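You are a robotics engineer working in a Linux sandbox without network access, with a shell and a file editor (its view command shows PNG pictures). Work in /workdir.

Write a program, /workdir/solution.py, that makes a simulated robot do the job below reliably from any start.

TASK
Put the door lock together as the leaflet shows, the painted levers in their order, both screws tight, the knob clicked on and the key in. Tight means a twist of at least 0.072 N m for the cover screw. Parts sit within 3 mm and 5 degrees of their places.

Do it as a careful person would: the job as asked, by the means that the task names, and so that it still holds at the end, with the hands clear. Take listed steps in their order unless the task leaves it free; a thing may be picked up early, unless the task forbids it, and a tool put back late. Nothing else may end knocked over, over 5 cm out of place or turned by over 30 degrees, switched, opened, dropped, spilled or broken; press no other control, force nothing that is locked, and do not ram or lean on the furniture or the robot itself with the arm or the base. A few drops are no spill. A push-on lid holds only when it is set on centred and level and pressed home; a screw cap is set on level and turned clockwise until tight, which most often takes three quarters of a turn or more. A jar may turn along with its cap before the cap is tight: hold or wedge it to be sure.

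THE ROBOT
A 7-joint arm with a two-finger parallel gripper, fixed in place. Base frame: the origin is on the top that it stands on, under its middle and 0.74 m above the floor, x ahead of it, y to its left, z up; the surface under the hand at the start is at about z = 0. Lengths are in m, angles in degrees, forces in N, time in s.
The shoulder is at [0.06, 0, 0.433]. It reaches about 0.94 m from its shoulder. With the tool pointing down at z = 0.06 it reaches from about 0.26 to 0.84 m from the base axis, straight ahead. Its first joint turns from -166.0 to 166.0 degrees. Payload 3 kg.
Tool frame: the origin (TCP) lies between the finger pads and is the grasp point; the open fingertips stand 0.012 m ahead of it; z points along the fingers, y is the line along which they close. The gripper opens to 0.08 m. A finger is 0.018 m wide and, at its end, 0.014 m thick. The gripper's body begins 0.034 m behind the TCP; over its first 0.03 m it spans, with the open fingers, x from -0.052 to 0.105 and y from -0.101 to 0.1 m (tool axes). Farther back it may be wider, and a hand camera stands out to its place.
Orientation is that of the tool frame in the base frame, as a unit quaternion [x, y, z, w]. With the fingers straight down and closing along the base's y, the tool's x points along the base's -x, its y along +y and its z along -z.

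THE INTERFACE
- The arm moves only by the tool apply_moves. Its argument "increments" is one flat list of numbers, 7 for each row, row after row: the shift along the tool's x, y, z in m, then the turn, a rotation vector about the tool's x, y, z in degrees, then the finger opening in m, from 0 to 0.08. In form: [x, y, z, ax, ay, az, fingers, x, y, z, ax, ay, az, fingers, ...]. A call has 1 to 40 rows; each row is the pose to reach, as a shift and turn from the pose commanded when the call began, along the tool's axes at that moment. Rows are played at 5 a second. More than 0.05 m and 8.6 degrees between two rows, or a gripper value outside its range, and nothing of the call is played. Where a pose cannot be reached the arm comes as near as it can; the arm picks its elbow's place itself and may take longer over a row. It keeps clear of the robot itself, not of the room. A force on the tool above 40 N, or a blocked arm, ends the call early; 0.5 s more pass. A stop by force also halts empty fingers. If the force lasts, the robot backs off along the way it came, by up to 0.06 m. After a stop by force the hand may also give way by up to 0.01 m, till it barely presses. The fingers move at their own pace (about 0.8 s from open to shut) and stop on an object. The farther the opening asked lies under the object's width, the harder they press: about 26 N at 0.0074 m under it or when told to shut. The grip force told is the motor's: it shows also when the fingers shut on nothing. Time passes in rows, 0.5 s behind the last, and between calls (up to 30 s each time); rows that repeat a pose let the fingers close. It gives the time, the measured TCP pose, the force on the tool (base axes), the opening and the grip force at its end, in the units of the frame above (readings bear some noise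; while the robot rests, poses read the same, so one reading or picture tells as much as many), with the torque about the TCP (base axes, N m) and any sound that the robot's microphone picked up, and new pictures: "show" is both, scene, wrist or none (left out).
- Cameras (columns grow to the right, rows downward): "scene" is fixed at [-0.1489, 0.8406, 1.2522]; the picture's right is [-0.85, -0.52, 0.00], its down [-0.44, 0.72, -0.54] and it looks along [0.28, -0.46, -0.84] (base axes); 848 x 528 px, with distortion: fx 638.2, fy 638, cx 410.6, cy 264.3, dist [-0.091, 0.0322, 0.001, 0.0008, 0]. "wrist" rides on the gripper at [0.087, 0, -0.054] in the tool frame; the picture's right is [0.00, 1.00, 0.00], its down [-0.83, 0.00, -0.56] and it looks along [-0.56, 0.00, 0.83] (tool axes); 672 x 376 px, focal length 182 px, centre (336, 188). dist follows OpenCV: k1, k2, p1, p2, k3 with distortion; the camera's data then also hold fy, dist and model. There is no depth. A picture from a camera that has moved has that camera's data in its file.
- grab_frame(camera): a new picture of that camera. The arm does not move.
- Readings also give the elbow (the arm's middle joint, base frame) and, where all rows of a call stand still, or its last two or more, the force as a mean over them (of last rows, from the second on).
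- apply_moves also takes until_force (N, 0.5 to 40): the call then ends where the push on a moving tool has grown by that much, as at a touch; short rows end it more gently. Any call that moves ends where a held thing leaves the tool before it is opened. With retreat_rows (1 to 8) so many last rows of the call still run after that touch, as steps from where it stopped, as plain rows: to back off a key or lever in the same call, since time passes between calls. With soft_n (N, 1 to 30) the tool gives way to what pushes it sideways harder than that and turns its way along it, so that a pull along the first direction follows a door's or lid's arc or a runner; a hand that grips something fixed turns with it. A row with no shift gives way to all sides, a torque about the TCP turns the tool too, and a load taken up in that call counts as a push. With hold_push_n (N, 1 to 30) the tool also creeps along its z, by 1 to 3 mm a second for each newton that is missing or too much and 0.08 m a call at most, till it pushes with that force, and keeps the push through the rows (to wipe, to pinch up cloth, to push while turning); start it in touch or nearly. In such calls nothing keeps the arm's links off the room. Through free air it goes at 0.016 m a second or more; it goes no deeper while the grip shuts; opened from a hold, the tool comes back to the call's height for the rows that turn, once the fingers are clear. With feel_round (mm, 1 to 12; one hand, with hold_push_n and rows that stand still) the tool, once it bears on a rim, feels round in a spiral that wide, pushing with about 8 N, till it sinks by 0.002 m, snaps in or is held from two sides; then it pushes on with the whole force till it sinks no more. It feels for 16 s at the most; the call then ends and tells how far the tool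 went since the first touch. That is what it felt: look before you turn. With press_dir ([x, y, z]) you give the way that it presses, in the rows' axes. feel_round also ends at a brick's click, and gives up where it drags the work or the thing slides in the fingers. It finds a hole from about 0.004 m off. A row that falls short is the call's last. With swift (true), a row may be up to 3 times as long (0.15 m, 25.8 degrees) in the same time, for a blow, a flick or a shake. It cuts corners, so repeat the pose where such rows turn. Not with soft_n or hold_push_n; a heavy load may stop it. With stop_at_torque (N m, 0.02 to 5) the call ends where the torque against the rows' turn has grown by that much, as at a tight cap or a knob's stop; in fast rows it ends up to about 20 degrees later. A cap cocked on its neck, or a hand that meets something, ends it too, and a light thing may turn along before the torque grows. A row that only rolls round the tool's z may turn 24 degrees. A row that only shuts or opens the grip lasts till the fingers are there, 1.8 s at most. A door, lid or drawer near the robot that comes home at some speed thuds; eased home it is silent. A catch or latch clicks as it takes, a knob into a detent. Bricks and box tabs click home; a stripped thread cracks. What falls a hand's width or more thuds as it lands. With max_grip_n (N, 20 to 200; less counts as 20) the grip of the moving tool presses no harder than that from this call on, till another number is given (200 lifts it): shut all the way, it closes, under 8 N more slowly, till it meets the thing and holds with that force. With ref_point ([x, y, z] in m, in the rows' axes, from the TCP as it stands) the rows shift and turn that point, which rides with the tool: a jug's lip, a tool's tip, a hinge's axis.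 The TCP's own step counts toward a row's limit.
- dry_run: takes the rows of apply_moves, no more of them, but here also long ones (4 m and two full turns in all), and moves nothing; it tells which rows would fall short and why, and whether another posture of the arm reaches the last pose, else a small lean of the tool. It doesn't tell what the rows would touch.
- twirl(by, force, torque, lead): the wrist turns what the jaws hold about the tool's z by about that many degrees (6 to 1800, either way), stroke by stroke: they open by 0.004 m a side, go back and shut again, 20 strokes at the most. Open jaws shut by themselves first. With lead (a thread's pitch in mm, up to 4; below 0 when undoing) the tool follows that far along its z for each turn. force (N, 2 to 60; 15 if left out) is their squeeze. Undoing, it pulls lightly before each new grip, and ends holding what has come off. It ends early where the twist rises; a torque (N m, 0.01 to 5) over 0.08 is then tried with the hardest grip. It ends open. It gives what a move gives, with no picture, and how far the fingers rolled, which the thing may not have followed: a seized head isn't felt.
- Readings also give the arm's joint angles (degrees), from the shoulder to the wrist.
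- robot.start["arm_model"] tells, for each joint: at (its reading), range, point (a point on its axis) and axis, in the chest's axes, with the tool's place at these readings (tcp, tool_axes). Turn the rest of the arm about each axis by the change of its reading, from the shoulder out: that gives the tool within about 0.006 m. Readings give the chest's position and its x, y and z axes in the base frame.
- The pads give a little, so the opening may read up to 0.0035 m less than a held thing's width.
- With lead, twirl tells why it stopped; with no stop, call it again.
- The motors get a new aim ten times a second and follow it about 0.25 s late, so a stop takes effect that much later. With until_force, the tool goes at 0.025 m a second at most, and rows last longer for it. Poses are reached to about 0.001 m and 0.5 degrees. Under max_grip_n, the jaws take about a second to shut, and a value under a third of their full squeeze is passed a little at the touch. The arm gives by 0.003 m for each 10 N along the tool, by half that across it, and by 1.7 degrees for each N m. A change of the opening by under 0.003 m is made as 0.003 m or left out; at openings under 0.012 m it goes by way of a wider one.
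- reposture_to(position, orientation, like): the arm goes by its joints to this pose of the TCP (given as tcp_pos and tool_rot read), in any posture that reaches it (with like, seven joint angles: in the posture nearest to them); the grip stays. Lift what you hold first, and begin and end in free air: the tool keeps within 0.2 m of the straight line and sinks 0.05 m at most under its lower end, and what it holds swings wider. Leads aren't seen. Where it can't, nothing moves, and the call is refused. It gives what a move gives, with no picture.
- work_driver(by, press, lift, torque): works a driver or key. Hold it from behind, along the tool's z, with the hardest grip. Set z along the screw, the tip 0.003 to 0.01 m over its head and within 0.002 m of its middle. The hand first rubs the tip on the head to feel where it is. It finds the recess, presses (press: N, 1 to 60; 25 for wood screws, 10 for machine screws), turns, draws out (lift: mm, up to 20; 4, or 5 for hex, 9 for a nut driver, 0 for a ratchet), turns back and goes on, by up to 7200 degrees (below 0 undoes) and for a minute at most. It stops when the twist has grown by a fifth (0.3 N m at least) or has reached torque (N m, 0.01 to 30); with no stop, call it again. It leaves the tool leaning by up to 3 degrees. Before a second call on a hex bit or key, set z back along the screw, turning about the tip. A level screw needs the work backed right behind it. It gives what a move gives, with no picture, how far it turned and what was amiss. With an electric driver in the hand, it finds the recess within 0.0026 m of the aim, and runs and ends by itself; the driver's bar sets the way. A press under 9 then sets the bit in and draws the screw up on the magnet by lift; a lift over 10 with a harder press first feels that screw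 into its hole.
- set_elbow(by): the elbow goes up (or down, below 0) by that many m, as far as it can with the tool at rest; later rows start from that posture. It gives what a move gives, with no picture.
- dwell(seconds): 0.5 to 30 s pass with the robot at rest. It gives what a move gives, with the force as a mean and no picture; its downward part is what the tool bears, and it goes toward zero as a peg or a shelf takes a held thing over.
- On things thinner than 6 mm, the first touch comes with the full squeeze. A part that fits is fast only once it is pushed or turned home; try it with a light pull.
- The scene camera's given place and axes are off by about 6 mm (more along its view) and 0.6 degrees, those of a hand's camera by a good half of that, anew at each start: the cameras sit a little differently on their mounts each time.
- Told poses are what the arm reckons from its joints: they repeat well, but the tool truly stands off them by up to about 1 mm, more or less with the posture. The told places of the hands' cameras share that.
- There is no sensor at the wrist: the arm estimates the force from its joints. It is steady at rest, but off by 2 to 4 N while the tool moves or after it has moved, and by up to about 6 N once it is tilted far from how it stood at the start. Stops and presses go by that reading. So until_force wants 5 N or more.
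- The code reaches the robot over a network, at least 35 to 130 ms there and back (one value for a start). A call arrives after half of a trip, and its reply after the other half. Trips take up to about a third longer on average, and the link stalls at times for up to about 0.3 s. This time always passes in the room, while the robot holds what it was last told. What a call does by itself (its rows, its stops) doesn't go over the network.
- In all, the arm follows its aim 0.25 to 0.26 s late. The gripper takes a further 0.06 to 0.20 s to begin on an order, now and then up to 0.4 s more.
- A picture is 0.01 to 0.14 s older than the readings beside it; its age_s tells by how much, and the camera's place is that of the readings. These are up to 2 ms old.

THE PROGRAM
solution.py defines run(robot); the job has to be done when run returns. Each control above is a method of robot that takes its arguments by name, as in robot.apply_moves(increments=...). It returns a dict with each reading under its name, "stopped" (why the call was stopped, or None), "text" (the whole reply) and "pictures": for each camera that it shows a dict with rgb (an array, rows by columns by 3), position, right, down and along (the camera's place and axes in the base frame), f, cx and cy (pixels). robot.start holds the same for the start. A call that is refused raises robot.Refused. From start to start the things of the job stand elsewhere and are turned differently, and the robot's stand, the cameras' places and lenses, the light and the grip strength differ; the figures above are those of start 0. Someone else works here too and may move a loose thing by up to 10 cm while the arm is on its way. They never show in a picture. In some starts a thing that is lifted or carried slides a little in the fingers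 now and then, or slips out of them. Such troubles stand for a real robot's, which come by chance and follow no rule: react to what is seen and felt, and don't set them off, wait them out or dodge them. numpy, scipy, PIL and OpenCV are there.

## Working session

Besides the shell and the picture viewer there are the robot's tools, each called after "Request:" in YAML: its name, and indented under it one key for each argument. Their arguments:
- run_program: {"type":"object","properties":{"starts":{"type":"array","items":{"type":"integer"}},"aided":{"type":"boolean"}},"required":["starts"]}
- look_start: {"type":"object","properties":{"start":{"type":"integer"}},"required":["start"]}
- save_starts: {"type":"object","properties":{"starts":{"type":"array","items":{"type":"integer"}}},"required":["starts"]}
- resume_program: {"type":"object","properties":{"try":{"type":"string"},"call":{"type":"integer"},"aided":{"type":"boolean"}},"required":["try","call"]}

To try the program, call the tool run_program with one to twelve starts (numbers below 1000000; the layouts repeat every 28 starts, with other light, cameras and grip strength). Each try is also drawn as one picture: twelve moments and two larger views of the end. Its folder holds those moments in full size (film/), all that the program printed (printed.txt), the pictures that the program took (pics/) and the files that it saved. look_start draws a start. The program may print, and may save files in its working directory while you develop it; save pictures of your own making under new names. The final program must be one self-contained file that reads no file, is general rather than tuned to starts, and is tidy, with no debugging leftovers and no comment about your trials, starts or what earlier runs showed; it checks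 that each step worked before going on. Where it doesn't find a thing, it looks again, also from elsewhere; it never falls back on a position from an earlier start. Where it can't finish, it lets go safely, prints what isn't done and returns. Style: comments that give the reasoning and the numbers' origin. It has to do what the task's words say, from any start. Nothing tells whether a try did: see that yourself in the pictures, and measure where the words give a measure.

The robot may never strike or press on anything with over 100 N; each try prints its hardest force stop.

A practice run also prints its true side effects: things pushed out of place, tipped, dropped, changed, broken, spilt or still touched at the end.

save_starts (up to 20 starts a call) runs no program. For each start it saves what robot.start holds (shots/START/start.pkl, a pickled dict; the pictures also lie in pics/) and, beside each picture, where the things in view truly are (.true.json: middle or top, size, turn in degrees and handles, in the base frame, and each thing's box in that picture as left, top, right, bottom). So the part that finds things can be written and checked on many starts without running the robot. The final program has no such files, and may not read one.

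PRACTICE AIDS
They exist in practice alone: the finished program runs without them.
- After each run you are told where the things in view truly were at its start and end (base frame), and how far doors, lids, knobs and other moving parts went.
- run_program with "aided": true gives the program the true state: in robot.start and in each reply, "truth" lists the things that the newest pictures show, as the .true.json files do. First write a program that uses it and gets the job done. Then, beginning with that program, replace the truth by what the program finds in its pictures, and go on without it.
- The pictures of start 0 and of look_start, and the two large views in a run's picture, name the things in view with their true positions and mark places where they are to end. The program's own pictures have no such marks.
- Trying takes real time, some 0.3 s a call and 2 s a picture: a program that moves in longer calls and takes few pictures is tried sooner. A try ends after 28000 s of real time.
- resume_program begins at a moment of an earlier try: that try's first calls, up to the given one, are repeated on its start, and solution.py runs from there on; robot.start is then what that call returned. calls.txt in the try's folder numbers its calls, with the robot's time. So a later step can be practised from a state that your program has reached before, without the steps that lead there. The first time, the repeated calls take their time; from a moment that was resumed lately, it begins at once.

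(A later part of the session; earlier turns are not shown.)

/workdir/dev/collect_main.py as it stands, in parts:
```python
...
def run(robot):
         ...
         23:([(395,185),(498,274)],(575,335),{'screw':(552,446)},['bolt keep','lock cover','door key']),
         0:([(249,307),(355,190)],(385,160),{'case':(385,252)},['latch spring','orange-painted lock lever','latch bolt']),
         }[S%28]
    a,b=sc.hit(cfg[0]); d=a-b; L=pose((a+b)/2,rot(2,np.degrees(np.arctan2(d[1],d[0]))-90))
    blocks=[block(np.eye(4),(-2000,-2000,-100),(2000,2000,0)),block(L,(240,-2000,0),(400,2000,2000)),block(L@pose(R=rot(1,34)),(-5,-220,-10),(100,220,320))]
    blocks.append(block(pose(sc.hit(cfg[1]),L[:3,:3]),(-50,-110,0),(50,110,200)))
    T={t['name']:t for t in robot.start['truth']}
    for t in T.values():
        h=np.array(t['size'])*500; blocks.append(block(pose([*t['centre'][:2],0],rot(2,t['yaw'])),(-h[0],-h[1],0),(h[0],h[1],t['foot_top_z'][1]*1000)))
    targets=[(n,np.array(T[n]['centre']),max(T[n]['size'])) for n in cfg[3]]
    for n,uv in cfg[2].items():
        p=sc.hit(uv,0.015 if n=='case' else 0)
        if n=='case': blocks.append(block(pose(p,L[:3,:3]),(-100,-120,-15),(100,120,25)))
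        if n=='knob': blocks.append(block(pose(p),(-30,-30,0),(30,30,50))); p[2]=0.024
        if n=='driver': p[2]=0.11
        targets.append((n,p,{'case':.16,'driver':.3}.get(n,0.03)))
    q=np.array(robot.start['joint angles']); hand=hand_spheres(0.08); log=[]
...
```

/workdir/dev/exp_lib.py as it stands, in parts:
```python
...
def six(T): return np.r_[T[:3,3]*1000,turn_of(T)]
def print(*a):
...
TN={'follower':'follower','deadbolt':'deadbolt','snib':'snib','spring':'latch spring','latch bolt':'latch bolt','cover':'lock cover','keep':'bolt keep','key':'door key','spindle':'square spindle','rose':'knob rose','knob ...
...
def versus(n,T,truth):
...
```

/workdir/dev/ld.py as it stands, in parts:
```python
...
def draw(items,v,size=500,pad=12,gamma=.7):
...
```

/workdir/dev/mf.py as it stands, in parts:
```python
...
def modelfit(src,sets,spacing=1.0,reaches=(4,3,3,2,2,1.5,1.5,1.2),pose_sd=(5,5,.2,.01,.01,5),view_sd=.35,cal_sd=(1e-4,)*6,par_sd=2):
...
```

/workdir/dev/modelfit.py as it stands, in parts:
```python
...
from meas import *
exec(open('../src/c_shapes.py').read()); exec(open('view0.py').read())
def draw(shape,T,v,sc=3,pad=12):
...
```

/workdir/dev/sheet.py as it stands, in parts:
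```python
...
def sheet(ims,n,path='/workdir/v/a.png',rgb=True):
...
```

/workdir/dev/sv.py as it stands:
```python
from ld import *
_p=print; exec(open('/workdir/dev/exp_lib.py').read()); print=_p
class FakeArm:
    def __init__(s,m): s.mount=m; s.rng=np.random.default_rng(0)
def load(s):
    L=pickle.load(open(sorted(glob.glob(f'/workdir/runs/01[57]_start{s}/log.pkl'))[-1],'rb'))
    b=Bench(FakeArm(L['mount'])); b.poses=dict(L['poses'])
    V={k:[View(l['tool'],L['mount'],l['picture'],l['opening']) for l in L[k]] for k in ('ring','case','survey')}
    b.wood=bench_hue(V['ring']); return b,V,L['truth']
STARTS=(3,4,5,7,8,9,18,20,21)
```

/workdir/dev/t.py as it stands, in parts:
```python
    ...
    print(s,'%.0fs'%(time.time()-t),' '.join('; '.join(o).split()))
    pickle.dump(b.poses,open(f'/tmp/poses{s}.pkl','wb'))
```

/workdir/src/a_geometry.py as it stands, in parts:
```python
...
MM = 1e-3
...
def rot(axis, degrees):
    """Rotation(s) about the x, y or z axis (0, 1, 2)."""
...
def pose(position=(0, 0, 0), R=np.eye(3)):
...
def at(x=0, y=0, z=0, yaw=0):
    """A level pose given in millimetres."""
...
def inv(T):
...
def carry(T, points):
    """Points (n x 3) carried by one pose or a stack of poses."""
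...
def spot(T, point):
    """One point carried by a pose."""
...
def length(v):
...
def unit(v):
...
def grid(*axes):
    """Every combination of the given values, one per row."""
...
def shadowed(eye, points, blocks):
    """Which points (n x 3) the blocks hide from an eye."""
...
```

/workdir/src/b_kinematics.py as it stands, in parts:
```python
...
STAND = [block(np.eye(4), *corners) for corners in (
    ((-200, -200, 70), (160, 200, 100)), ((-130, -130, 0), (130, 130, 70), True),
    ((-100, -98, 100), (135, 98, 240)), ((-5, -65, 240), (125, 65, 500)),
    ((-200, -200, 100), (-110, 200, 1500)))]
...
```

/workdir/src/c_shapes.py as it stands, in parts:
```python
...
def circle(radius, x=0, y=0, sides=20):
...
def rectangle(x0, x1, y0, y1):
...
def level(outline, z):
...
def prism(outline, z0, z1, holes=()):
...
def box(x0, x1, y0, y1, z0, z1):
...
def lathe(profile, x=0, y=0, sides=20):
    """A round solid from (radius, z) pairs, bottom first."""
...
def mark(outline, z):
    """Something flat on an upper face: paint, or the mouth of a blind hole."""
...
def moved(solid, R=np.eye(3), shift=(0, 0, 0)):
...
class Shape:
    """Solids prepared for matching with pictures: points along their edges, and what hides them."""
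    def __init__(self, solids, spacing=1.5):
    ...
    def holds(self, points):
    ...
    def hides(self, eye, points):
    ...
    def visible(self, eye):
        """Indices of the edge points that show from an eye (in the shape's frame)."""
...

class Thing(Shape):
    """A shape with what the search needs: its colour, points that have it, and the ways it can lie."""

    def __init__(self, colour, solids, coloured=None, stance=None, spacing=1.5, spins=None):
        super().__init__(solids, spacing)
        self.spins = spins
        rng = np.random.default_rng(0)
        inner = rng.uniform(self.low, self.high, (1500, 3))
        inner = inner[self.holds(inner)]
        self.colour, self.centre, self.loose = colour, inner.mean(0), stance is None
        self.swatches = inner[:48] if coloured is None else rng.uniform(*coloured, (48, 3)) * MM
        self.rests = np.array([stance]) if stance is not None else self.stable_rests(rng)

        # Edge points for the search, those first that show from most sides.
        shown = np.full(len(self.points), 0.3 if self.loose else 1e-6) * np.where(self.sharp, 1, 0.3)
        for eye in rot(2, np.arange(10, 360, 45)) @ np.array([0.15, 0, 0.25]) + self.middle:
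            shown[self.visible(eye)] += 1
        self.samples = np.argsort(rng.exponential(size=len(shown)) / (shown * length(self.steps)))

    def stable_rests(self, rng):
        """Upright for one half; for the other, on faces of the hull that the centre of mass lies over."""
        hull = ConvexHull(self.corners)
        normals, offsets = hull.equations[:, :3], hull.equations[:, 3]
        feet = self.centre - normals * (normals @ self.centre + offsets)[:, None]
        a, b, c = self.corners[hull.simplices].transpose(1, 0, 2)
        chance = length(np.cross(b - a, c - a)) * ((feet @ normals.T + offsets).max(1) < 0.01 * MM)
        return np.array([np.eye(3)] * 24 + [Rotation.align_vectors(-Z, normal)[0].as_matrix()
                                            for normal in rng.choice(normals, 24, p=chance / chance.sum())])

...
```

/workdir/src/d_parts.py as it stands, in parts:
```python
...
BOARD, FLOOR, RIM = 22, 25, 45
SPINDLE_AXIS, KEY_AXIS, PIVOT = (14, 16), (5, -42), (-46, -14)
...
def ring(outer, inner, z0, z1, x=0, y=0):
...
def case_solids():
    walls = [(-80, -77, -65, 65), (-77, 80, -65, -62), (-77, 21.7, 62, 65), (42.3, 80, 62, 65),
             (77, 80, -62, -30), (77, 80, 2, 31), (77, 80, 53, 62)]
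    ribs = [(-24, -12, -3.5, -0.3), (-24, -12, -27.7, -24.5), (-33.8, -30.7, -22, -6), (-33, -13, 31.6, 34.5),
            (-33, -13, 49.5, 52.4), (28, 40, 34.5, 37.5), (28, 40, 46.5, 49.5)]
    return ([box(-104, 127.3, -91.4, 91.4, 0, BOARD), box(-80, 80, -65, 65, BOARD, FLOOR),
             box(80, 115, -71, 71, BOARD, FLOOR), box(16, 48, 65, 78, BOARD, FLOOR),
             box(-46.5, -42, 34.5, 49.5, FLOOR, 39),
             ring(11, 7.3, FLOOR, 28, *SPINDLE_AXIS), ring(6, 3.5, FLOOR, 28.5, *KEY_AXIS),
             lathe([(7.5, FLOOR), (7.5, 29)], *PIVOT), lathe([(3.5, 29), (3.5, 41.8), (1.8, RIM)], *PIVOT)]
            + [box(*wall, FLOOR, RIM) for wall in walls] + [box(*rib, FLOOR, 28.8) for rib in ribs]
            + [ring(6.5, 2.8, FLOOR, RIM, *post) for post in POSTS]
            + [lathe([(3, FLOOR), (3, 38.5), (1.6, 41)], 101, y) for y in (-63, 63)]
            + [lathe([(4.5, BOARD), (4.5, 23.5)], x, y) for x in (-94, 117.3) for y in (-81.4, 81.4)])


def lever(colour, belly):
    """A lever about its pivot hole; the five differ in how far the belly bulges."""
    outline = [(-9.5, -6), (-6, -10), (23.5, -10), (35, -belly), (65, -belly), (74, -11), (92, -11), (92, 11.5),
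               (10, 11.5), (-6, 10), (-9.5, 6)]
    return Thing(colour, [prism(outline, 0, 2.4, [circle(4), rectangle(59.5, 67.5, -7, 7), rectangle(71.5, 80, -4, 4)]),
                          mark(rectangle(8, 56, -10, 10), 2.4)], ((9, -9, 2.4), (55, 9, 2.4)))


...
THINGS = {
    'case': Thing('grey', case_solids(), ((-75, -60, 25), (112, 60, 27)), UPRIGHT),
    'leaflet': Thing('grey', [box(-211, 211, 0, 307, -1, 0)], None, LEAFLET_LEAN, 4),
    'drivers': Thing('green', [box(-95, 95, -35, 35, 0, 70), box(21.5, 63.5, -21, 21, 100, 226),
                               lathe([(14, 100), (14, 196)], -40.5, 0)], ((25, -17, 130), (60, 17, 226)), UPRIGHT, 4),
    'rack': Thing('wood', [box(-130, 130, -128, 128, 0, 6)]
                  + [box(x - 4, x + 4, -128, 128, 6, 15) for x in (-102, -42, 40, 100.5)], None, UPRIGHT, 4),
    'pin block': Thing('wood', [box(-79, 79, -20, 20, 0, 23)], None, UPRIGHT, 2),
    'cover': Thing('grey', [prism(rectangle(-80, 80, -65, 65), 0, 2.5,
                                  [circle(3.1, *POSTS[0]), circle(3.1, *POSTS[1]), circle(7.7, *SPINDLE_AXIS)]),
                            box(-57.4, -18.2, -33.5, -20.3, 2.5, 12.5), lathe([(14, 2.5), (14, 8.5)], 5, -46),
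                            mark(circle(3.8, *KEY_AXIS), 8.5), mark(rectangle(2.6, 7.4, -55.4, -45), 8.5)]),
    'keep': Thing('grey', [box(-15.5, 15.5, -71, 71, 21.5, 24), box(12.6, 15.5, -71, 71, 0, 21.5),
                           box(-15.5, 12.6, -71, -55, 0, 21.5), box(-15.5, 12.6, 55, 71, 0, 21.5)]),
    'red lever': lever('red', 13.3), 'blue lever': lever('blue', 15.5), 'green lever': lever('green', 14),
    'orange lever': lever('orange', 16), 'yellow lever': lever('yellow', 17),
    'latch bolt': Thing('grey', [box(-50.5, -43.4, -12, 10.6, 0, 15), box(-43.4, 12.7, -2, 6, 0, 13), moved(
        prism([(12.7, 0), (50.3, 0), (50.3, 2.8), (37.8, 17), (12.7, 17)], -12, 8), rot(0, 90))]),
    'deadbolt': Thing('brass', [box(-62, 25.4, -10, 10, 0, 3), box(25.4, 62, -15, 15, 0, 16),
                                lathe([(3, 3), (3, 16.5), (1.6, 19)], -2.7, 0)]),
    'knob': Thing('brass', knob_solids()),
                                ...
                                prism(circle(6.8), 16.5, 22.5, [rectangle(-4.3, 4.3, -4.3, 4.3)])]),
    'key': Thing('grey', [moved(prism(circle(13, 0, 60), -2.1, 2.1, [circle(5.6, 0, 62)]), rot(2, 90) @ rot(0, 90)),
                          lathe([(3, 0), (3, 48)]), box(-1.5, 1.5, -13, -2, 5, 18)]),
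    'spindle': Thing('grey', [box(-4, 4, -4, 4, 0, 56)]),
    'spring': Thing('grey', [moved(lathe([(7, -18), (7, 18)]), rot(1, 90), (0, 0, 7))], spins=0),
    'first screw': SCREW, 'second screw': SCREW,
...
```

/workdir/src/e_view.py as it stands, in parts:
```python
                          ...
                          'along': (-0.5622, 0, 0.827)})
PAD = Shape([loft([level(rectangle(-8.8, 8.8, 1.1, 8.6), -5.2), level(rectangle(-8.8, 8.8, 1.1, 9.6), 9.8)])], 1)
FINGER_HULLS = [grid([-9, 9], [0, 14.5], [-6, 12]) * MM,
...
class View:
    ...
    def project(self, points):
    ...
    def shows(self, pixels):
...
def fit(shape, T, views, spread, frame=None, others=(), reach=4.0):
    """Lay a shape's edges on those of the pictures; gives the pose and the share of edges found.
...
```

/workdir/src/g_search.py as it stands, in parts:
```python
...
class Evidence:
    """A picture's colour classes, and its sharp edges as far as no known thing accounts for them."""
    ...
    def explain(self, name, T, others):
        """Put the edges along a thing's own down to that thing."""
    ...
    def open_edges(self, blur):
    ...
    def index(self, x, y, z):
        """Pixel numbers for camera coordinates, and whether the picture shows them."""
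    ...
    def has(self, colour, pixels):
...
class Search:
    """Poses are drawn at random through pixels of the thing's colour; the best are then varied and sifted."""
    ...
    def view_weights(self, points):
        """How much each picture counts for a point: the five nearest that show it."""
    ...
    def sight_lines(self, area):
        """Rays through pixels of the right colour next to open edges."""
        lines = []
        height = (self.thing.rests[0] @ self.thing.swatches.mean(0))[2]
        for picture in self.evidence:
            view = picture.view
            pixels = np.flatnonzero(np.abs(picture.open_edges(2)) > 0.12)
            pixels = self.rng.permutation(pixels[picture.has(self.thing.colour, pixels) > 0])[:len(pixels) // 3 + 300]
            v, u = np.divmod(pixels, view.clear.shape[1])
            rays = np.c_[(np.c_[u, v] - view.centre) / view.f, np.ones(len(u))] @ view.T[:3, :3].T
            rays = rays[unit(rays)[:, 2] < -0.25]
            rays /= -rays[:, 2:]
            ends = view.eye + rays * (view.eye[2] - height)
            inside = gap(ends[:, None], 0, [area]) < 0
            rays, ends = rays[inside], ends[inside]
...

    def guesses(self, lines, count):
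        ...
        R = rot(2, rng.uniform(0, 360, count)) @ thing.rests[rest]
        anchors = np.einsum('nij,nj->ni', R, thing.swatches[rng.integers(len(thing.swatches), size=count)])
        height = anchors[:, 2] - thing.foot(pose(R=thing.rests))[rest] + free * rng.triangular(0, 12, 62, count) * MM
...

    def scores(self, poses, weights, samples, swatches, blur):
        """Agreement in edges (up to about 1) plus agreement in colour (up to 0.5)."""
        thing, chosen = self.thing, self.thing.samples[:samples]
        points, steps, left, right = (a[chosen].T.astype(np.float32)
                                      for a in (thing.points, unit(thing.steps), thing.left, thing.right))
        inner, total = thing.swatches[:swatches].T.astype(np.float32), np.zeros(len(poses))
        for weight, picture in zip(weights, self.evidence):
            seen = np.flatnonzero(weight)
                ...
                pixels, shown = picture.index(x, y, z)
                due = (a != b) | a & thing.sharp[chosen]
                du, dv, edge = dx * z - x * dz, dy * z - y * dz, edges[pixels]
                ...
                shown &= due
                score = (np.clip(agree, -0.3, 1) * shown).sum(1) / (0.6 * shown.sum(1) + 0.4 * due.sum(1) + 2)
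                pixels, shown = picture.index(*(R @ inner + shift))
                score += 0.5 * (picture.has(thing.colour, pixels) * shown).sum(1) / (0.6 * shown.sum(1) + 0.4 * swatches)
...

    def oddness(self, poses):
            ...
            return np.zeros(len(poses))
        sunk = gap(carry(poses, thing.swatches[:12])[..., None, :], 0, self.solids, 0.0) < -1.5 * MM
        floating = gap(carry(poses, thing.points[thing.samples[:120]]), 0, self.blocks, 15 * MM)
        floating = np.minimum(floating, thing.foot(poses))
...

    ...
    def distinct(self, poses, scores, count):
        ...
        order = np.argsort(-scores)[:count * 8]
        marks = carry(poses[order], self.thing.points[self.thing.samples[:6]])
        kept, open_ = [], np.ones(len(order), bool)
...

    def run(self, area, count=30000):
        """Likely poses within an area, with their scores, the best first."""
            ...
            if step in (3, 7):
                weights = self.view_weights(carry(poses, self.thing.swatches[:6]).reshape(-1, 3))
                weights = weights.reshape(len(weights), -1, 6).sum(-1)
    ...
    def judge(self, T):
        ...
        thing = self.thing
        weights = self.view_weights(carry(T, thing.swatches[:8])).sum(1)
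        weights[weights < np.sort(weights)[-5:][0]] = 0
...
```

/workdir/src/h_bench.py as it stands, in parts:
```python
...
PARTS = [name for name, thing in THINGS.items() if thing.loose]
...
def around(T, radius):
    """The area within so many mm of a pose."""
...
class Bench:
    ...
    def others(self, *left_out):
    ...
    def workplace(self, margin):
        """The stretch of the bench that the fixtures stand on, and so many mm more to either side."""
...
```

View /workdir/v/a.png

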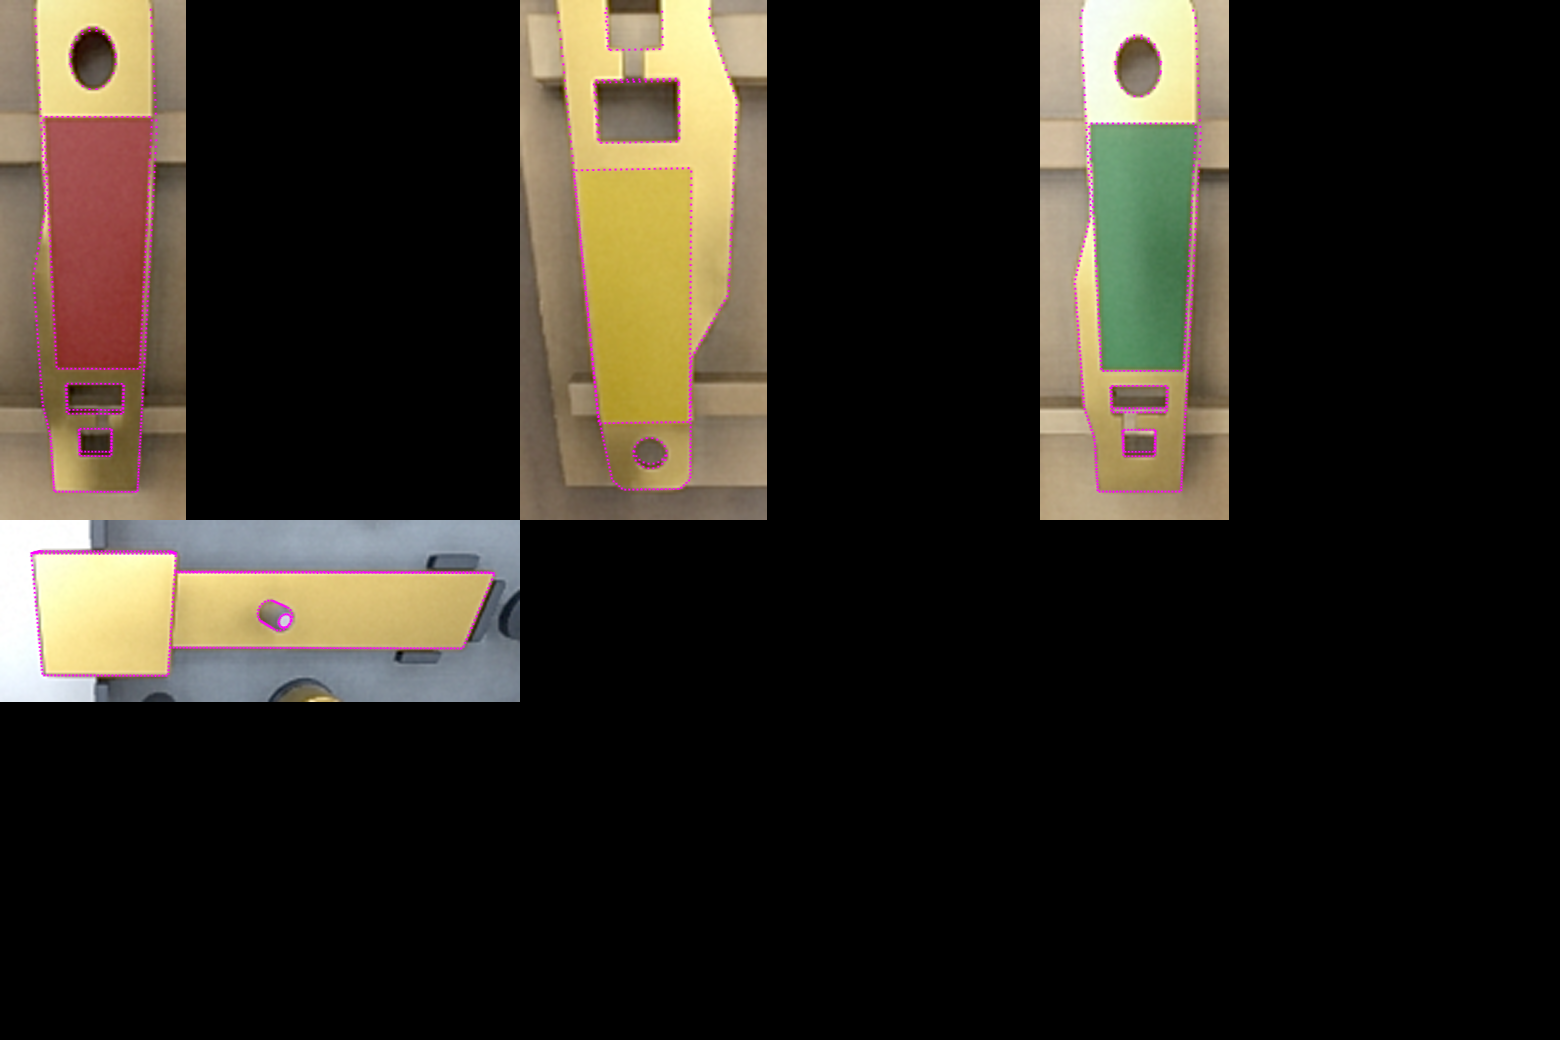

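```bash
cd /workdir/dev; python3 - <<'E'
s=open('t2.py').read(); s=s[:s.index("for c,b in (('red',13.3),('blue',15.5),('yellow',17),('green',14),('orange',16)):\n    n=")]
open('mfx.py','w').write(s)
E
cat > t2.py <<'E'
exec(open('mfx.py').read())
def show(r,k=0,j=1): o.append(draw([(r[0],r[1][k][1])],r[1][k][0][j],390))
SV={s:load(s) for s in (5,7,9,18,21)}
def surv(n,T=None):
    out=[]
    for s,(b,W,truth) in SV.items():
        P=pickle.load(open(f'/tmp/poses{s}.pkl','rb')); t=truth.get(TN.get(n))
        T=P[n] if n not in('key',) else pose([*t['centre'][:2],t['foot_top_z'][0]],rot(2,t.get('yaw',0)))
        c=spot(T,THINGS[n].middle); W=sorted([v for v in W['survey']+W['case'] if v.shows(v.project(c)) and not shadowed(v.eye,c[None],STAND)[0]],key=lambda v:length(v.eye-c))[:4]
        for v in W: v.others=[(THINGS['pin block'],P['pin block'])]
        out.append([W,T])
    return out
r=modelfit("[moved(prism(circle(~13,0,~60),-~t=2.1,t,[circle(~5.6,0,~62)]),rot(2,90)@rot(0,90)),lathe([(~r=2.8,0),(r,48)]),box(-~w=1.5,w,~-13,-2,5,~18)]",[rest('key')]+surv('key'),pose_sd=(3,3,.3,2,2,5)); show(r,1,0); show(r,4,0); show(r,2,1)
r=modelfit("[moved(lathe([(~r=6.5,-~l=18),(r,l)]),rot(1,90),(0,0,r))]",[rest('spring'),done('spring')]); show(r)
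r=modelfit("[prism(rectangle(-~a=80,a,-~b=65,b),0,~t=3,[circle(~r=3.1,~-62,~18),circle(r,~60,~16),circle(~7.7,~14,~16)]),box(~-57.4,~-18.2,~-33.5,~-20.3,t,~12.5),lathe([(~q=14,t),(q,~h=8.5)],~x=5,~-46),mark(circle(~3.8,x,~-42),h),mark(rectangle(x-~w=2.4,x+w,~-55.4,-45),h)]",[rest('cover'),done('cover')]); show(r)
r=modelfit("[box(-~a=15.5,a,-~b=71,b,~u=21.5,~24),box(~c=12.6,a,-b,b,0,u),box(-a,c,-b,-~d=55,0,u),box(-a,c,d,b,0,u)]",surv('keep')); show(r,1,0)
print('keep seated',six(inv(vs('keep hover')[0].l['case'])@fit(THINGS['keep'],vs('keep hover')[0].l['case']@at(100.5,0,25),vs('knob done2','key done2','spindle done2','rose done2'),[3,3,3,1,1,2])[0]))
sets=[[W['case'][:5],b.poses['case']] for b,W,_ in SV.values()]
for W,T in sets:
    for v in W: v.others=[]
r=modelfit("""[box(~-104,~127.3,-~q=91.4,q,~0,~B=22),box(-80,80,-65,65,B,FLOOR),box(80,~115,-~k=71,k,B,FLOOR),box(~16,~48,65,~78,B,FLOOR),box(~-46.5,~-42,~34.5,~49.5,FLOOR,~39),ring(~11,~7.3,FLOOR,~28,14,16),ring(~6,~3.5,FLOOR,~28.5,~5,~-42),lathe([(~e=7.5,FLOOR),(e,~f=29)],-46,-14),lathe([(~g=3.5,f),(g,~41.8),(~1.8,~45)],-46,-14)]
+[box(*w,FLOOR,45) for w in [(-80,-77,-65,65),(-77,80,-65,-62),(-77,~21.7,62,65),(~42.3,80,62,65),(77,80,-62,~-30),(77,80,~2,~31),(77,80,~53,62)]]
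+[box(*w,FLOOR,28.8) for w in [(-24,-12,~-3.5,-0.3),(-24,-12,-27.7,~-24.5),(-33.8,~-30.7,-22,-6),(-33,-13,31.6,~34.5),(-33,-13,~49.5,52.4),(28,40,34.5,~37.5),(28,40,~46.5,49.5)]]
+[ring(6.5,~2.8,FLOOR,45,~-62,~18),ring(6.5,~2.8,FLOOR,45,~60,~16),lathe([(~r=3,FLOOR),(r,~s=38.5),(1.6,~t=41)],~x=101,~63),lathe([(r,FLOOR),(r,s),(1.6,t)],x,~-63)]""".replace('~B','~b').replace(',B,',',b,').replace('\n',''),sets,pose_sd=(5,5,5,.1,.1,5)); o.append(draw([(r[0],r[1][0][1])],r[1][0][0][0],390)); o.append(draw([(THINGS['case'],r[1][0][1])],r[1][0][0][1],390))
sheet(o,4)
E
python3 t2.py
```

```text
[moved(prism(circle(12.9,0,59.5),-t=2.2,t,[circle(5.6,0,62.4)]),rot(2,90)@rot(0,90)),lathe([(r=2.9,0),(r,48)]),box(-w=1.1,w,-12.8,-2,5,18.2)]
  found 0.79 view off [0.13 0.1  0.06] pose [ 0.27 -0.04 -0.    0.06 -0.3  -0.41] cal [ 0.  0.  0. -0.  0. -0.]
[moved(lathe([(r=6.6,-l=17.0),(r,l)]),rot(1,90),(0,0,r))]
  found 0.63 view off [0.07 0.07 0.04] pose [-0.22 -0.35  0.01  0.    0.    0.11] cal [ 0. -0.  0.  0.  0. -0.]
[prism(rectangle(-a=80.1,a,-b=65.1,b),0,t=2.2,[circle(r=3.1,-61.9,18.0),circle(r,60.0,16.0),circle(7.6,14.0,16.2)]),box(-57.2,-18.1,-33.0,-21.0,t,12.3),lathe([(q=13.8,t),(q,h=8.1)],x=5.0,-46.5),mark(circle(4.0,x,-42.1),h),mark(rectangle(x-w=2.6,x+w,-55.7,-45),h)]
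  found 0.90 view off [0.1  0.03 0.06] pose [-0.    0.38 -0.01 -0.   -0.   -0.26] cal [ 0.  0. -0. -0. -0. -0.]
[box(-a=15.3,a,-b=70.8,b,u=23.2,23.8),box(c=12.6?,a,-b,b,0,u),box(-a,c,-b,-d=55.6,0,u),box(-a,c,d,b,0,u)]
  found 0.90 view off [0.22 0.17 0.07] pose [ 0.03  0.06  0.07 -0.   -0.    0.02] cal [ 0. -0.  0.  0.  0.  0.]
keep seated [100.72  -0.5   25.79   0.14   0.16   0.33]
[box(-104.8,128.0,-q=91.8,q,-0.4,b=21.6),box(-80,80,-65,65,b,FLOOR),box(80,115.9,-k=71.8,k,b,FLOOR),box(16.2,48.0,65,78.5,b,FLOOR),box(-46.9,-42.3,34.7,49.8,FLOOR,38.9),ring(11.3,7.0,FLOOR,27.0,14,16),ring(6.0,3.2,FLOOR,25.9,5.1,-42.1),lathe([(e=7.4,FLOOR),(e,f=29.3)],-46,-14),lathe([(g=3.4,f),(g,40.5?),(1.9,45.2)],-46,-14)]+[box(*w,FLOOR,45) for w in [(-80,-77,-65,65),(-77,80,-65,-62),(-77,21.7,62,65),(42.6,80,62,65),(77,80,-62,-29.9),(77,80,2.0,31.3),(77,80,53.1,62)]]+[box(*w,FLOOR,28.8) for w in [(-24,-12,-3.4,-0.3),(-24,-12,-27.7,-24.6),(-33.8,-30.9,-22,-6),(-33,-13,31.6,34.8),(-33,-13,49.8,52.4),(28,40,34.5,37.9),(28,40,46.9,49.5)]]+[ring(6.5,2.5,FLOOR,45,-62.4,18.1),ring(6.5,2.5,FLOOR,45,60.4,16.2),lathe([(r=2.8,FLOOR),(r,s=38.9),(1.6,t=41.0)],x=101.4,63.3),lathe([(r,FLOOR),(r,s),(1.6,t)],x,-63.2)]
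  found 0.88 view off [0.24 0.33 0.23] pose [-0.15 -0.01 -0.54 -0.01  0.02 -0.02] cal [ 0. -0. -0.  0.  0.  0.]
```

View /workdir/v/a.png

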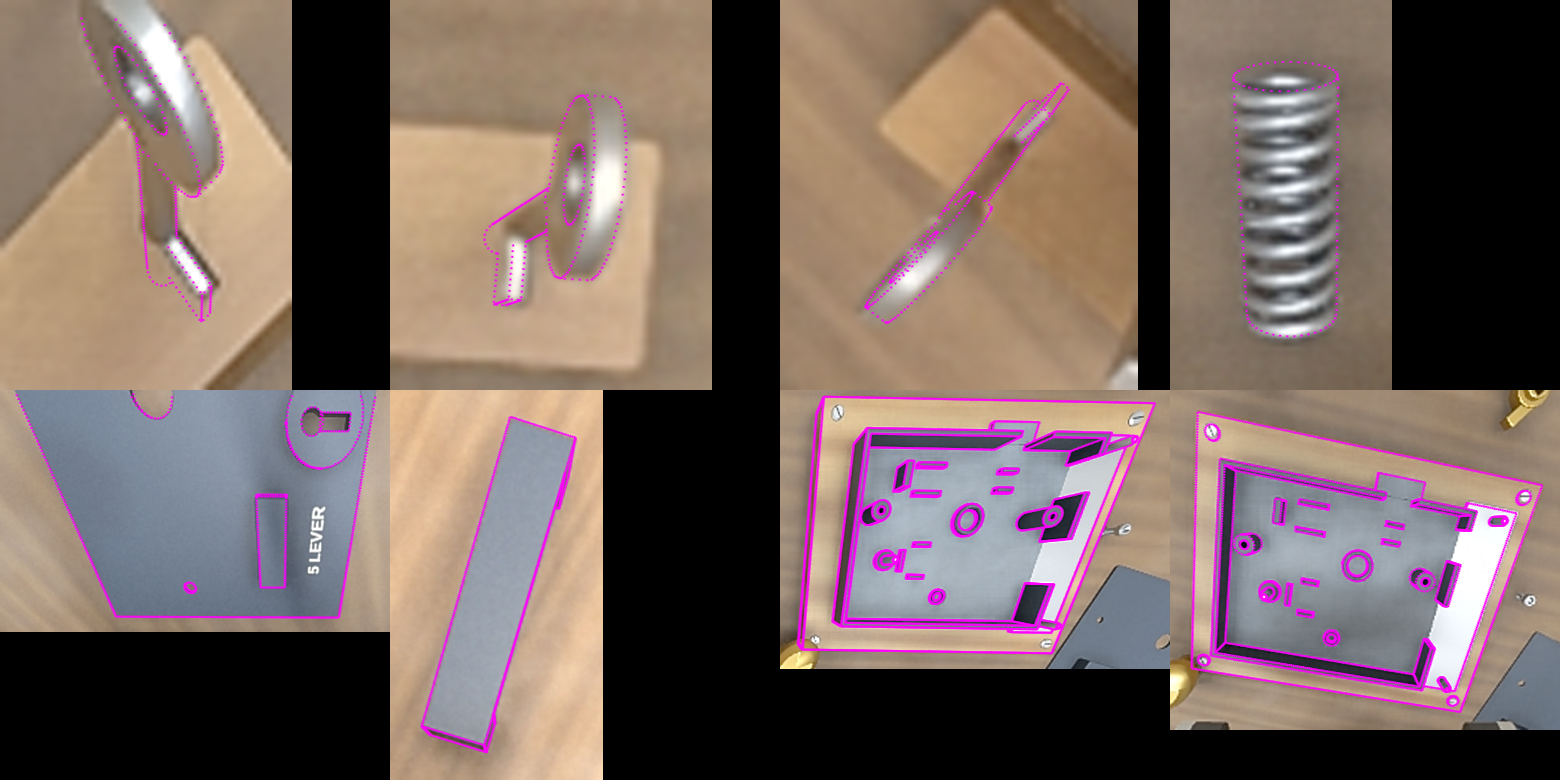

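```bash
cd /workdir/dev; cat > t2.py <<'E'
exec(open('mfx.py').read())
C=vs('follower hover')[0].l['case']; c=spot(C,np.array([5,-42,27])*MM)
W=[v for v in V if v.run in('008','009') and v.shows(v.project(c)) and 'done' in v.tag]
W=sorted(W,key=lambda v:length(v.eye-c))[:12]; W=sorted(W,key=lambda v:unit(v.eye-c)[2])
for v in W[:3]+W[-1:]:
    u=v.project(c).round(); im=cv2.resize(cv2.getRectSubPix(v.rgb,(45,45),tuple(u)),None,fx=8,fy=8,interpolation=cv2.INTER_CUBIC); im=((im/im.max())**.7*255).astype(np.uint8)
    for z,col in ((25,(255,0,0)),(29,(0,255,0))):
        for p in v.project(carry(C,level(circle(6,5,-42),z)*MM)): cv2.circle(im,tuple(((p-u+22.5)*8).astype(int)),1,col,-1)
    o.append(im)
for s in (8,9,21,20):
    b,W,_=load(s); c=np.array([.1,-.1*(1 if s!=20 else -1),.01])
    v=min([v for v in W['survey']+W['case'] if v.shows(v.project(c)) and not shadowed(v.eye,c[None]*1.2,STAND[:1])[0]] or W['survey'],key=lambda v:length(v.eye-c))
    im=((v.rgb/255)**.5*255).astype(np.uint8)
    for r in (130,150):
        for p in v.project(level(circle(r,0,0,60),0)*MM): cv2.circle(im,tuple(np.clip(p,-9,999).astype(int)),0,(255,0,255),-1)
    o.append(cv2.resize(cv2.getRectSubPix(im,(180,180),tuple(np.clip(v.project(c).round(),0,[671,375]))),None,fx=2,fy=2))
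sheet(o,4)
E
python3 t2.py
```

```text
(no output)
```

View /workdir/v/a.png

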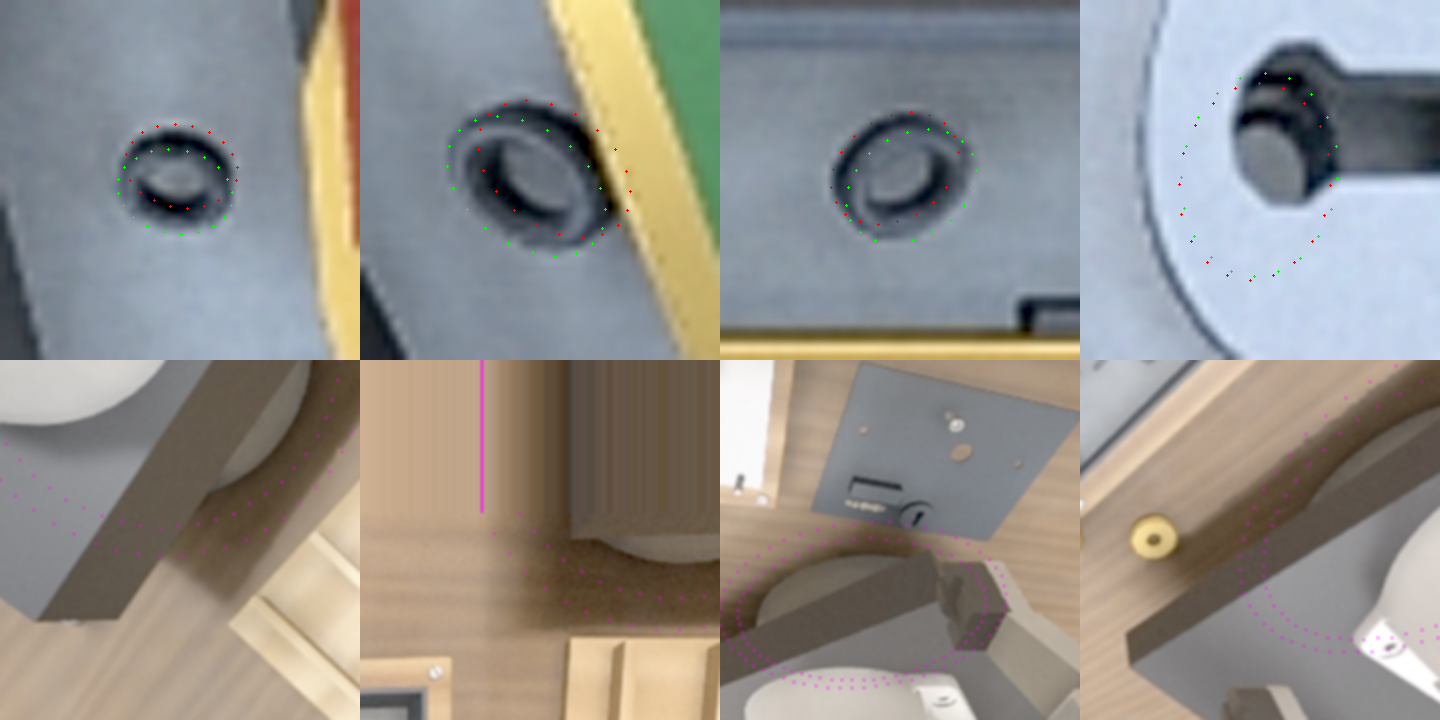

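```bash
cd /workdir; python3 - <<'E'
p='src/b_kinematics.py'; s=open(p).read()
s=s.replace("((-130, -130, 0), (130, 130, 70), True)","((-115, -115, 0), (115, 115, 70), True)"); open(p,'w').write(s)
p='src/e_view.py'; s=open(p).read()
s=s.replace("8.6), -5.2)","8.6), -5.8)").replace("9.6), 9.8)","9.6), 9.2)"); open(p,'w').write(s)
p='src/d_parts.py'; s=open(p).read()
for a,b in [("ring(11, 7.3, FLOOR, 28, *SPINDLE_AXIS), ring(6, 3.5, FLOOR, 28.5, *KEY_AXIS)","ring(11, 7.3, FLOOR, 28, *SPINDLE_AXIS), ring(5.5, 3.5, FLOOR, 28, *KEY_AXIS)"),
 ("(-77, 21.7, 62, 65), (42.3, 80","(-77, 21.6, 62, 65), (42.4, 80"),
 ("box(-104, 127.3, -91.4, 91.4","box(-104.4, 127.6, -91.6, 91.6"),("box(80, 115, -71, 71","box(80, 115.5, -71.3, 71.3"),
 ("[(-9.5, -6), (-6, -10), (23.5, -10), (35, -belly), (65, -belly), (74, -11), (92, -11), (92, 11.5),\n               (10, 11.5), (-6, 10), (-9.5, 6)]","[(-10, -7), (-7, -10), (22.5, -10), (35, -belly), (65, -belly), (74.5, -12), (92, -12), (92, 12),\n               (10, 12), (-7, 10), (-10, 7)]"),
 ("[circle(4), rectangle(59.5, 67.5, -7, 7), rectangle(71.5, 80, -4, 4)]","[circle(4.1), rectangle(60, 68, -7.2, 7.2), rectangle(72, 80, -4.3, 4.3)]"),
 ("rectangle(8, 56, -10, 10)","rectangle(8, 56, -9.2, 11)"),("lever('red', 13.3)","lever('red', 13.4)"),("'green', 14)","'green', 14.3)"),("'yellow', 17)","'yellow', 17.2)"),("'orange', 16)","'orange', 16.2)"),("'blue', 15.5","'blue', 15.3"),
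 ("box(-62, 25.4, -10, 10, 0, 3), box(25.4, 62, -15, 15, 0, 16)","box(-62, 26.8, -9.8, 9.8, 0, 3.1), box(26.8, 62.1, -14.8, 14.8, 0, 15.9)"),("(3, 16.5), (1.6, 19)], -2.7, 0)","(3, 15.8), (1.6, 19)], -2, 0)"),
 ("box(-57.4, -18.2, -33.5, -20.3, 2.5, 12.5), lathe([(14, 2.5), (14, 8.5)], 5, -46)","box(-57.2, -18.1, -33, -21, 2.5, 12.5), lathe([(13.8, 2.5), (13.8, 8.5)], 5, -46.5)"),
 ("mark(circle(3.8, *KEY_AXIS), 8.5), mark(rectangle(2.6, 7.4, -55.4, -45), 8.5)","mark(circle(4, *KEY_AXIS), 8.5), mark(rectangle(2.4, 7.6, -55.7, -45), 8.5)"),
 ("[box(-15.5, 15.5, -71, 71, 21.5, 24), box(12.6, 15.5, -71, 71, 0, 21.5),\n                           box(-15.5, 12.6, -71, -55, 0, 21.5), box(-15.5, 12.6, 55, 71, 0, 21.5)]","[box(-15.4, 15.4, -71, 71, 21.5, 24), box(12.6, 15.4, -71, 71, 0, 21.5),\n                           box(-15.4, 12.6, -71, -55, 0, 21.5), box(-15.4, 12.6, 55, 71, 0, 21.5)]"),
 ("circle(13, 0, 60), -2.1, 2.1, [circle(5.6, 0, 62)]","circle(13, 0, 59.7), -2.2, 2.2, [circle(5.6, 0, 62.4)]"),("lathe([(3, 0), (3, 48)]), box(-1.5, 1.5, -13, -2, 5, 18)","lathe([(2.9, 0), (2.9, 48)]), box(-1.3, 1.3, -12.8, -2, 5, 18.2)"),
 ("""Thing('grey', [moved(lathe([(7, -18), (7, 18)]), rot(1, 90), (0, 0, 7))], spins=0),""","""Thing('grey', [moved(lathe([(6.6, -17.2), (6.6, 17.2)]), rot(1, 90))], spins=0,
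                    stripes=[moved(mark(circle(6.5), x), rot(1, 90)) for x in np.linspace(-15, 15, 7)]),"""),
 ]:
    assert a in s,a; s=s.replace(a,b)
s=s.replace("""                    stripes=[moved(mark(circle(6.5), x), rot(1, 90)) for x in np.linspace(-15, 15, 7)]),""","""                    stripes=[moved(lathe([(6.7, x), (6.7, x + 2)]), rot(1, 90)) for x in (-12, -1, 10)]),""")
open(p,'w').write(s)
p='src/c_shapes.py'; s=open(p).read()
a=s.index("    def __init__(self, colour"); b=s.index("    def stable_rests")
s=s[:a]+'''    def __init__(self, colour, solids, coloured=None, stance=None, spacing=1.5, spins=None, stripes=()):
        super().__init__(solids, spacing)
        rng = np.random.default_rng(0)
        inner = rng.uniform(self.low, self.high, (1500, 3))
        self.inner = inner[self.holds(inner)]
        self.colour, self.centre, self.loose, self.spins = colour, self.inner.mean(0), stance is None, spins
        self.rests = self.stable_rests(rng) if self.loose else np.array([stance])
        self.tops = np.array([self.top(side, rng) if coloured is None else rng.uniform(*coloured, (48, 3)) * MM
                              for side in SIDES])

        # Edge points for the search, those first that show from most sides.
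        looks = Shape([*solids, *stripes], spacing) if stripes else self
        shown = np.where(looks.sharp, 1, 0.3) * (0.3 if self.loose else 1e-6)
        for eye in rot(2, np.arange(10, 360, 45)) @ np.array([0.15, 0, 0.25]) + self.middle:
            shown[looks.visible(eye)] += 1
        order = np.argsort(rng.exponential(size=len(shown)) / (shown * length(looks.steps)))
        self.samples = [a[order] for a in (looks.points, unit(looks.steps), looks.left, looks.right, looks.sharp)]

    def top(self, side, rng):
        """Points on the faces that look up when that side is up."""
        a, b, c = self.triangles.transpose(1, 0, 2)
        area = length(np.cross(b - a, c - a)) * (self.normals @ side > 0.6)
        chosen = rng.choice(len(area), 200, p=area / area.sum())
        points = np.einsum('ni,nij->nj', rng.dirichlet([1, 1, 1], 200), self.triangles[chosen])
        good = self.holds(points - 0.3 * MM * self.normals[chosen]) & ~self.hides(side + 0.01, points)
        return np.resize(points[good], (48, 3))

    def swatches(self, T, count):
        """Points to read the colour at. Upright faces of metal mirror the bench, so they lie on top."""
        return self.tops[(T[..., 2, :3] @ SIDES.T).argmax(-1), :count]

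'''+s[b:]
s=s.replace("class Thing(Shape):","SIDES = np.r_[np.eye(3), -np.eye(3)]\n\n\nclass Thing(Shape):")
open(p,'w').write(s)
p='src/g_search.py'; s=open(p).read()
for a,b in [("(self.thing.rests[0] @ self.thing.swatches.mean(0))[2]","min((self.thing.rests[0] @ self.thing.tops[2].mean(0))[2], 0.02 if self.thing.loose else 1)"),
 ("thing.swatches[rng.integers(len(thing.swatches), size=count)])","thing.swatches(thing.rests, 48)[rest, rng.integers(48, size=count)])"),
 ("""        thing, chosen = self.thing, self.thing.samples[:samples]
        points, steps, left, right = (a[chosen].T.astype(np.float32)
                                      for a in (thing.points, unit(thing.steps), thing.left, thing.right))
        inner, total = thing.swatches[:swatches].T.astype(np.float32), np.zeros(len(poses))
""","""        thing, total = self.thing, np.zeros(len(poses))
        points, steps, left, right, sharp = (a[:samples].T.astype(np.float32) for a in thing.samples)
        tops = thing.swatches(poses, swatches).transpose(0, 2, 1).astype(np.float32)
"""),("a & thing.sharp[chosen]","a & (sharp > 0)"),
 ("picture.index(*(R @ inner + shift))","picture.index(*((local[:, :3, :3] @ tops[some]).transpose(1, 0, 2) + shift))"),
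 ("thing.swatches[:12]","thing.inner[:12]"),("thing.points[thing.samples[:120]]","thing.samples[0][:120]"),
 ("self.thing.points[self.thing.samples[:6]]","self.thing.samples[0][:6]"),("self.thing.swatches[:6]","self.thing.swatches(poses, 6)"),("thing.swatches[:8]","thing.swatches(T, 8)")]:
    assert a in s,a; s=s.replace(a,b)
open(p,'w').write(s)
p='dev/t.py'; s=open(p).read()
s=s.replace("        o.append(","        if bad or R[0][0]<.8 or n in PARTS[-5:]: o.append("); open(p,'w').write(s)
E
cd dev; export OMP_NUM_THREADS=1 OPENBLAS_NUM_THREADS=1; python3 t.py 3 4 5 7 > /tmp/o1 & python3 t.py 8 9 18 20 21 > /tmp/o2; wait; cat /tmp/o1 /tmp/o2
```

```text
3 29s keep 1.11 ![ -1 -1 -1 -180 1]; key 0.86 ![ -1 -1 -1 -180 2]; spindl 0.77 ![ 0 0 -4 8 179]; spring 0.52 ![-187 -501 2 78 0]; first 0.95 [ 399 -368 2 0]; second 0.61 [ 106 -212 15 180]
4 29s keep 1.17 ![ 0 2 0 -180 0]; key 0.54 ![-111 373 -10 -20 89]; spindl 0.70 ![-39 337 11 -21 91]; spring 0.89 ![-272 -556 21 22 0]; first 0.92 [418 -70 3 6]; second 0.92 [325 144 1 1]
5 30s blue l 0.70; key 0.98; spindl 0.80 ![-31 609 -5 0 1]; spring 0.79; first 1.02 [ 184 -280 1 1]; second 0.93 [ 414 -204 0 1]
7 36s key 0.49 ![-161 168 -2 175 85]; spindl 0.55 ![-170 618 -22 -7 90]; spring 0.81; first 0.98 [435 -69 1 2]; second 0.97 [ 663 -311 1 1]
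8 28s red le 0.70; key 0.67 ![204 156 37 -8 108]; spindl 0.64 ![-483 -307 -29 -10 90]; spring 0.84; first 0.95 [ 331 -461 2 7]; second 0.94 [ 291 -569 2 0]
9 31s key 0.52 ![-92 260 -10 -14 87]; spindl 0.88 ![ -1 1 -1 8 179]; spring 0.87; first 0.98 [ 374 -233 2 1]; second 0.63 [ 150 -515 5 99]
18 29s red le 0.80; key 0.75 ![-440 202 -30 -89 89]; spindl 0.81 ![-454 205 -21 -7 93]; spring 0.67 ![ 264 -261 -2 -43 0]; first 0.98 [412 437 0 1]; second 0.91 [567 122 14 0]
20 32s latch 0.42 ![-308 -856 -12 30 -17]; key 0.55 ![-51 392 -6 10 76]; spindl 0.84 ![ -1 -1 -1 -4 179]; spring 0.66 ![-374 -664 -1 48 0]; first 0.95 [ 287 -191 1 0]; second 0.94 [434 151 1 1]
21 35s key 0.71 ![-1 -1 -4 2 3]; spindl 0.87 ![ 1 0 -2 -5 178]; spring 0.76 ![ -63 -206 -1 22 0]; first 1.02 [ -18 -321 1 1]; second 0.98 [ 181 -182 4 1]
```

```bash
cd /workdir/dev; cat > t2.py <<'E'
from sv import *
for s in map(int,sys.argv[1:]):
    b,V,truth=load(s); V=V['survey']+V['case']; P=pickle.load(open(f'/tmp/poses{s}.pkl','rb'))
    b.poses={n:T for n,T in P.items() if n not in PARTS[-5:]}
    Ev=[Evidence(v,b.wood) for v in V]
    for n in b.poses:
        for e in Ev: e.explain(n,b.poses[n],b.others(n))
    o=[]
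    for n in ('key','spindle','spring'):
        S=Search(b,n,Ev); A=around(pose(truth[TN[n]]['centre']),70); R=sorted(map(S.judge,S.run(A)),key=lambda r:-r[0])
        o.append('%s %d/%d %.2f %s'%(n,len(S.sight_lines(A)),len(S.sight_lines(b.workplace(300))),R[0][0],versus(n,R[0][1],truth).round().astype(int)))
    print(s,' '.join('; '.join(o).split()))
E
export OMP_NUM_THREADS=1 OPENBLAS_NUM_THREADS=1; python3 t2.py 3 4 5 7 > /tmp/o1 & python3 t2.py 8 9 18 20 21 > /tmp/o2; wait; cat /tmp/o1 /tmp/o2
```

```text
3 key 1787/59914 0.95 [-1 -1 -1 0 1]; spindle 1419/59911 0.90 [ 0 0 -1 7 179]; spring 2206/55208 0.99 [ 0 0 -1 1 0]
4 key 1591/117101 0.83 [-1 1 -1 0 1]; spindle 847/117115 0.81 [ 0 1 0 -4 179]; spring 2316/114040 0.77 [ 0 1 -2 0 0]
5 key 1415/76981 0.99 [ 0 0 0 -1 0]; spindle 1484/76981 0.90 [ -1 0 0 4 179]; spring 3337/71014 0.81 [0 0 0 2 0]
7 key 1197/85856 0.90 [ 0 0 -1 1 1]; spindle 732/85857 0.90 [ 0 0 0 -6 179]; spring 3879/82929 0.81 [0 1 0 2 0]
8 key 1060/66472 0.86 [ 1 1 -1 0 1]; spindle 825/66450 0.83 [ 1 0 0 1 179]; spring 2524/55981 0.85 [ 0 -1 -1 -1 0]
9 key 1558/86548 0.92 [ 0 0 -1 0 1]; spindle 1126/86552 0.90 [ -1 1 -1 4 179]; spring 6382/80128 0.86 [0 0 0 0 0]
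18 key 3105/121581 0.91 [ 0 0 -2 0 1]; spindle 1234/121581 0.90 [ 1 -1 -1 9 178]; spring 16154/113966 0.52 [ 60 -14 18 79 0]
20 key 1539/83488 0.93 [-1 0 -1 0 1]; spindle 1937/83452 0.84 [ -1 -1 -1 -9 179]; spring 1963/80082 0.78 [ 0 -2 -1 0 0]
21 key 2598/81319 0.94 [ 0 -1 0 1 1]; spindle 1230/81310 0.90 [ 1 0 -1 -3 179]; spring 3142/78393 0.82 [ 0 -1 -1 0 0]
```

```bash
cd /workdir/dev; cat > t2.py <<'E'
from sv import *
o=[]
for s in (4,18):
    b,V,truth=load(s); V=V['survey']+V['case']; P=pickle.load(open(f'/tmp/poses{s}.pkl','rb'))
    b.poses={n:T for n,T in P.items() if n not in PARTS[-5:]}
    Ev=[Evidence(v,b.wood) for v in V]
    for n in b.poses:
        for e in Ev: e.explain(n,b.poses[n],b.others(n))
    A=b.workplace(300); xs=np.arange(-A[1][0],A[1][0],.0025); ys=np.arange(A[1][1],-A[1][1],-.0025)
    pts=carry(A[0],grid(ys,xs,[0])[:,[1,0,2]]); pts[:,2]=.012
    S=Search(b,'spring',Ev); W=S.view_weights(pts); rgb=0; vote=0
    for w,e in zip(W,Ev):
        px,sh=e.index(*carry(inv(e.view.T),pts).T); rgb=rgb+w[:,None]*e.view.rgb.reshape(-1,3)[px]
        vote=vote+w*e.has('grey',px)*(abs(e.open_edges(2))[px]>.12)
    L=S.sight_lines(A); E=carry(inv(A[0]),L[:,:3]+L[:,3:]*(L[:,2:3]-.012)); H=np.histogram2d(-E[:,1],E[:,0],(len(ys),len(xs)),((-A[1][1],A[1][1]),(-A[1][0],A[1][0])))[0]
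    o+=[rgb.reshape(len(ys),-1,3).astype(np.uint8),np.clip(H*15,0,255).astype(np.uint8),(vote.reshape(len(ys),-1)**2*255).astype(np.uint8)]
sheet(o,3)
E
python3 t2.py
```

```text
(no output)
```

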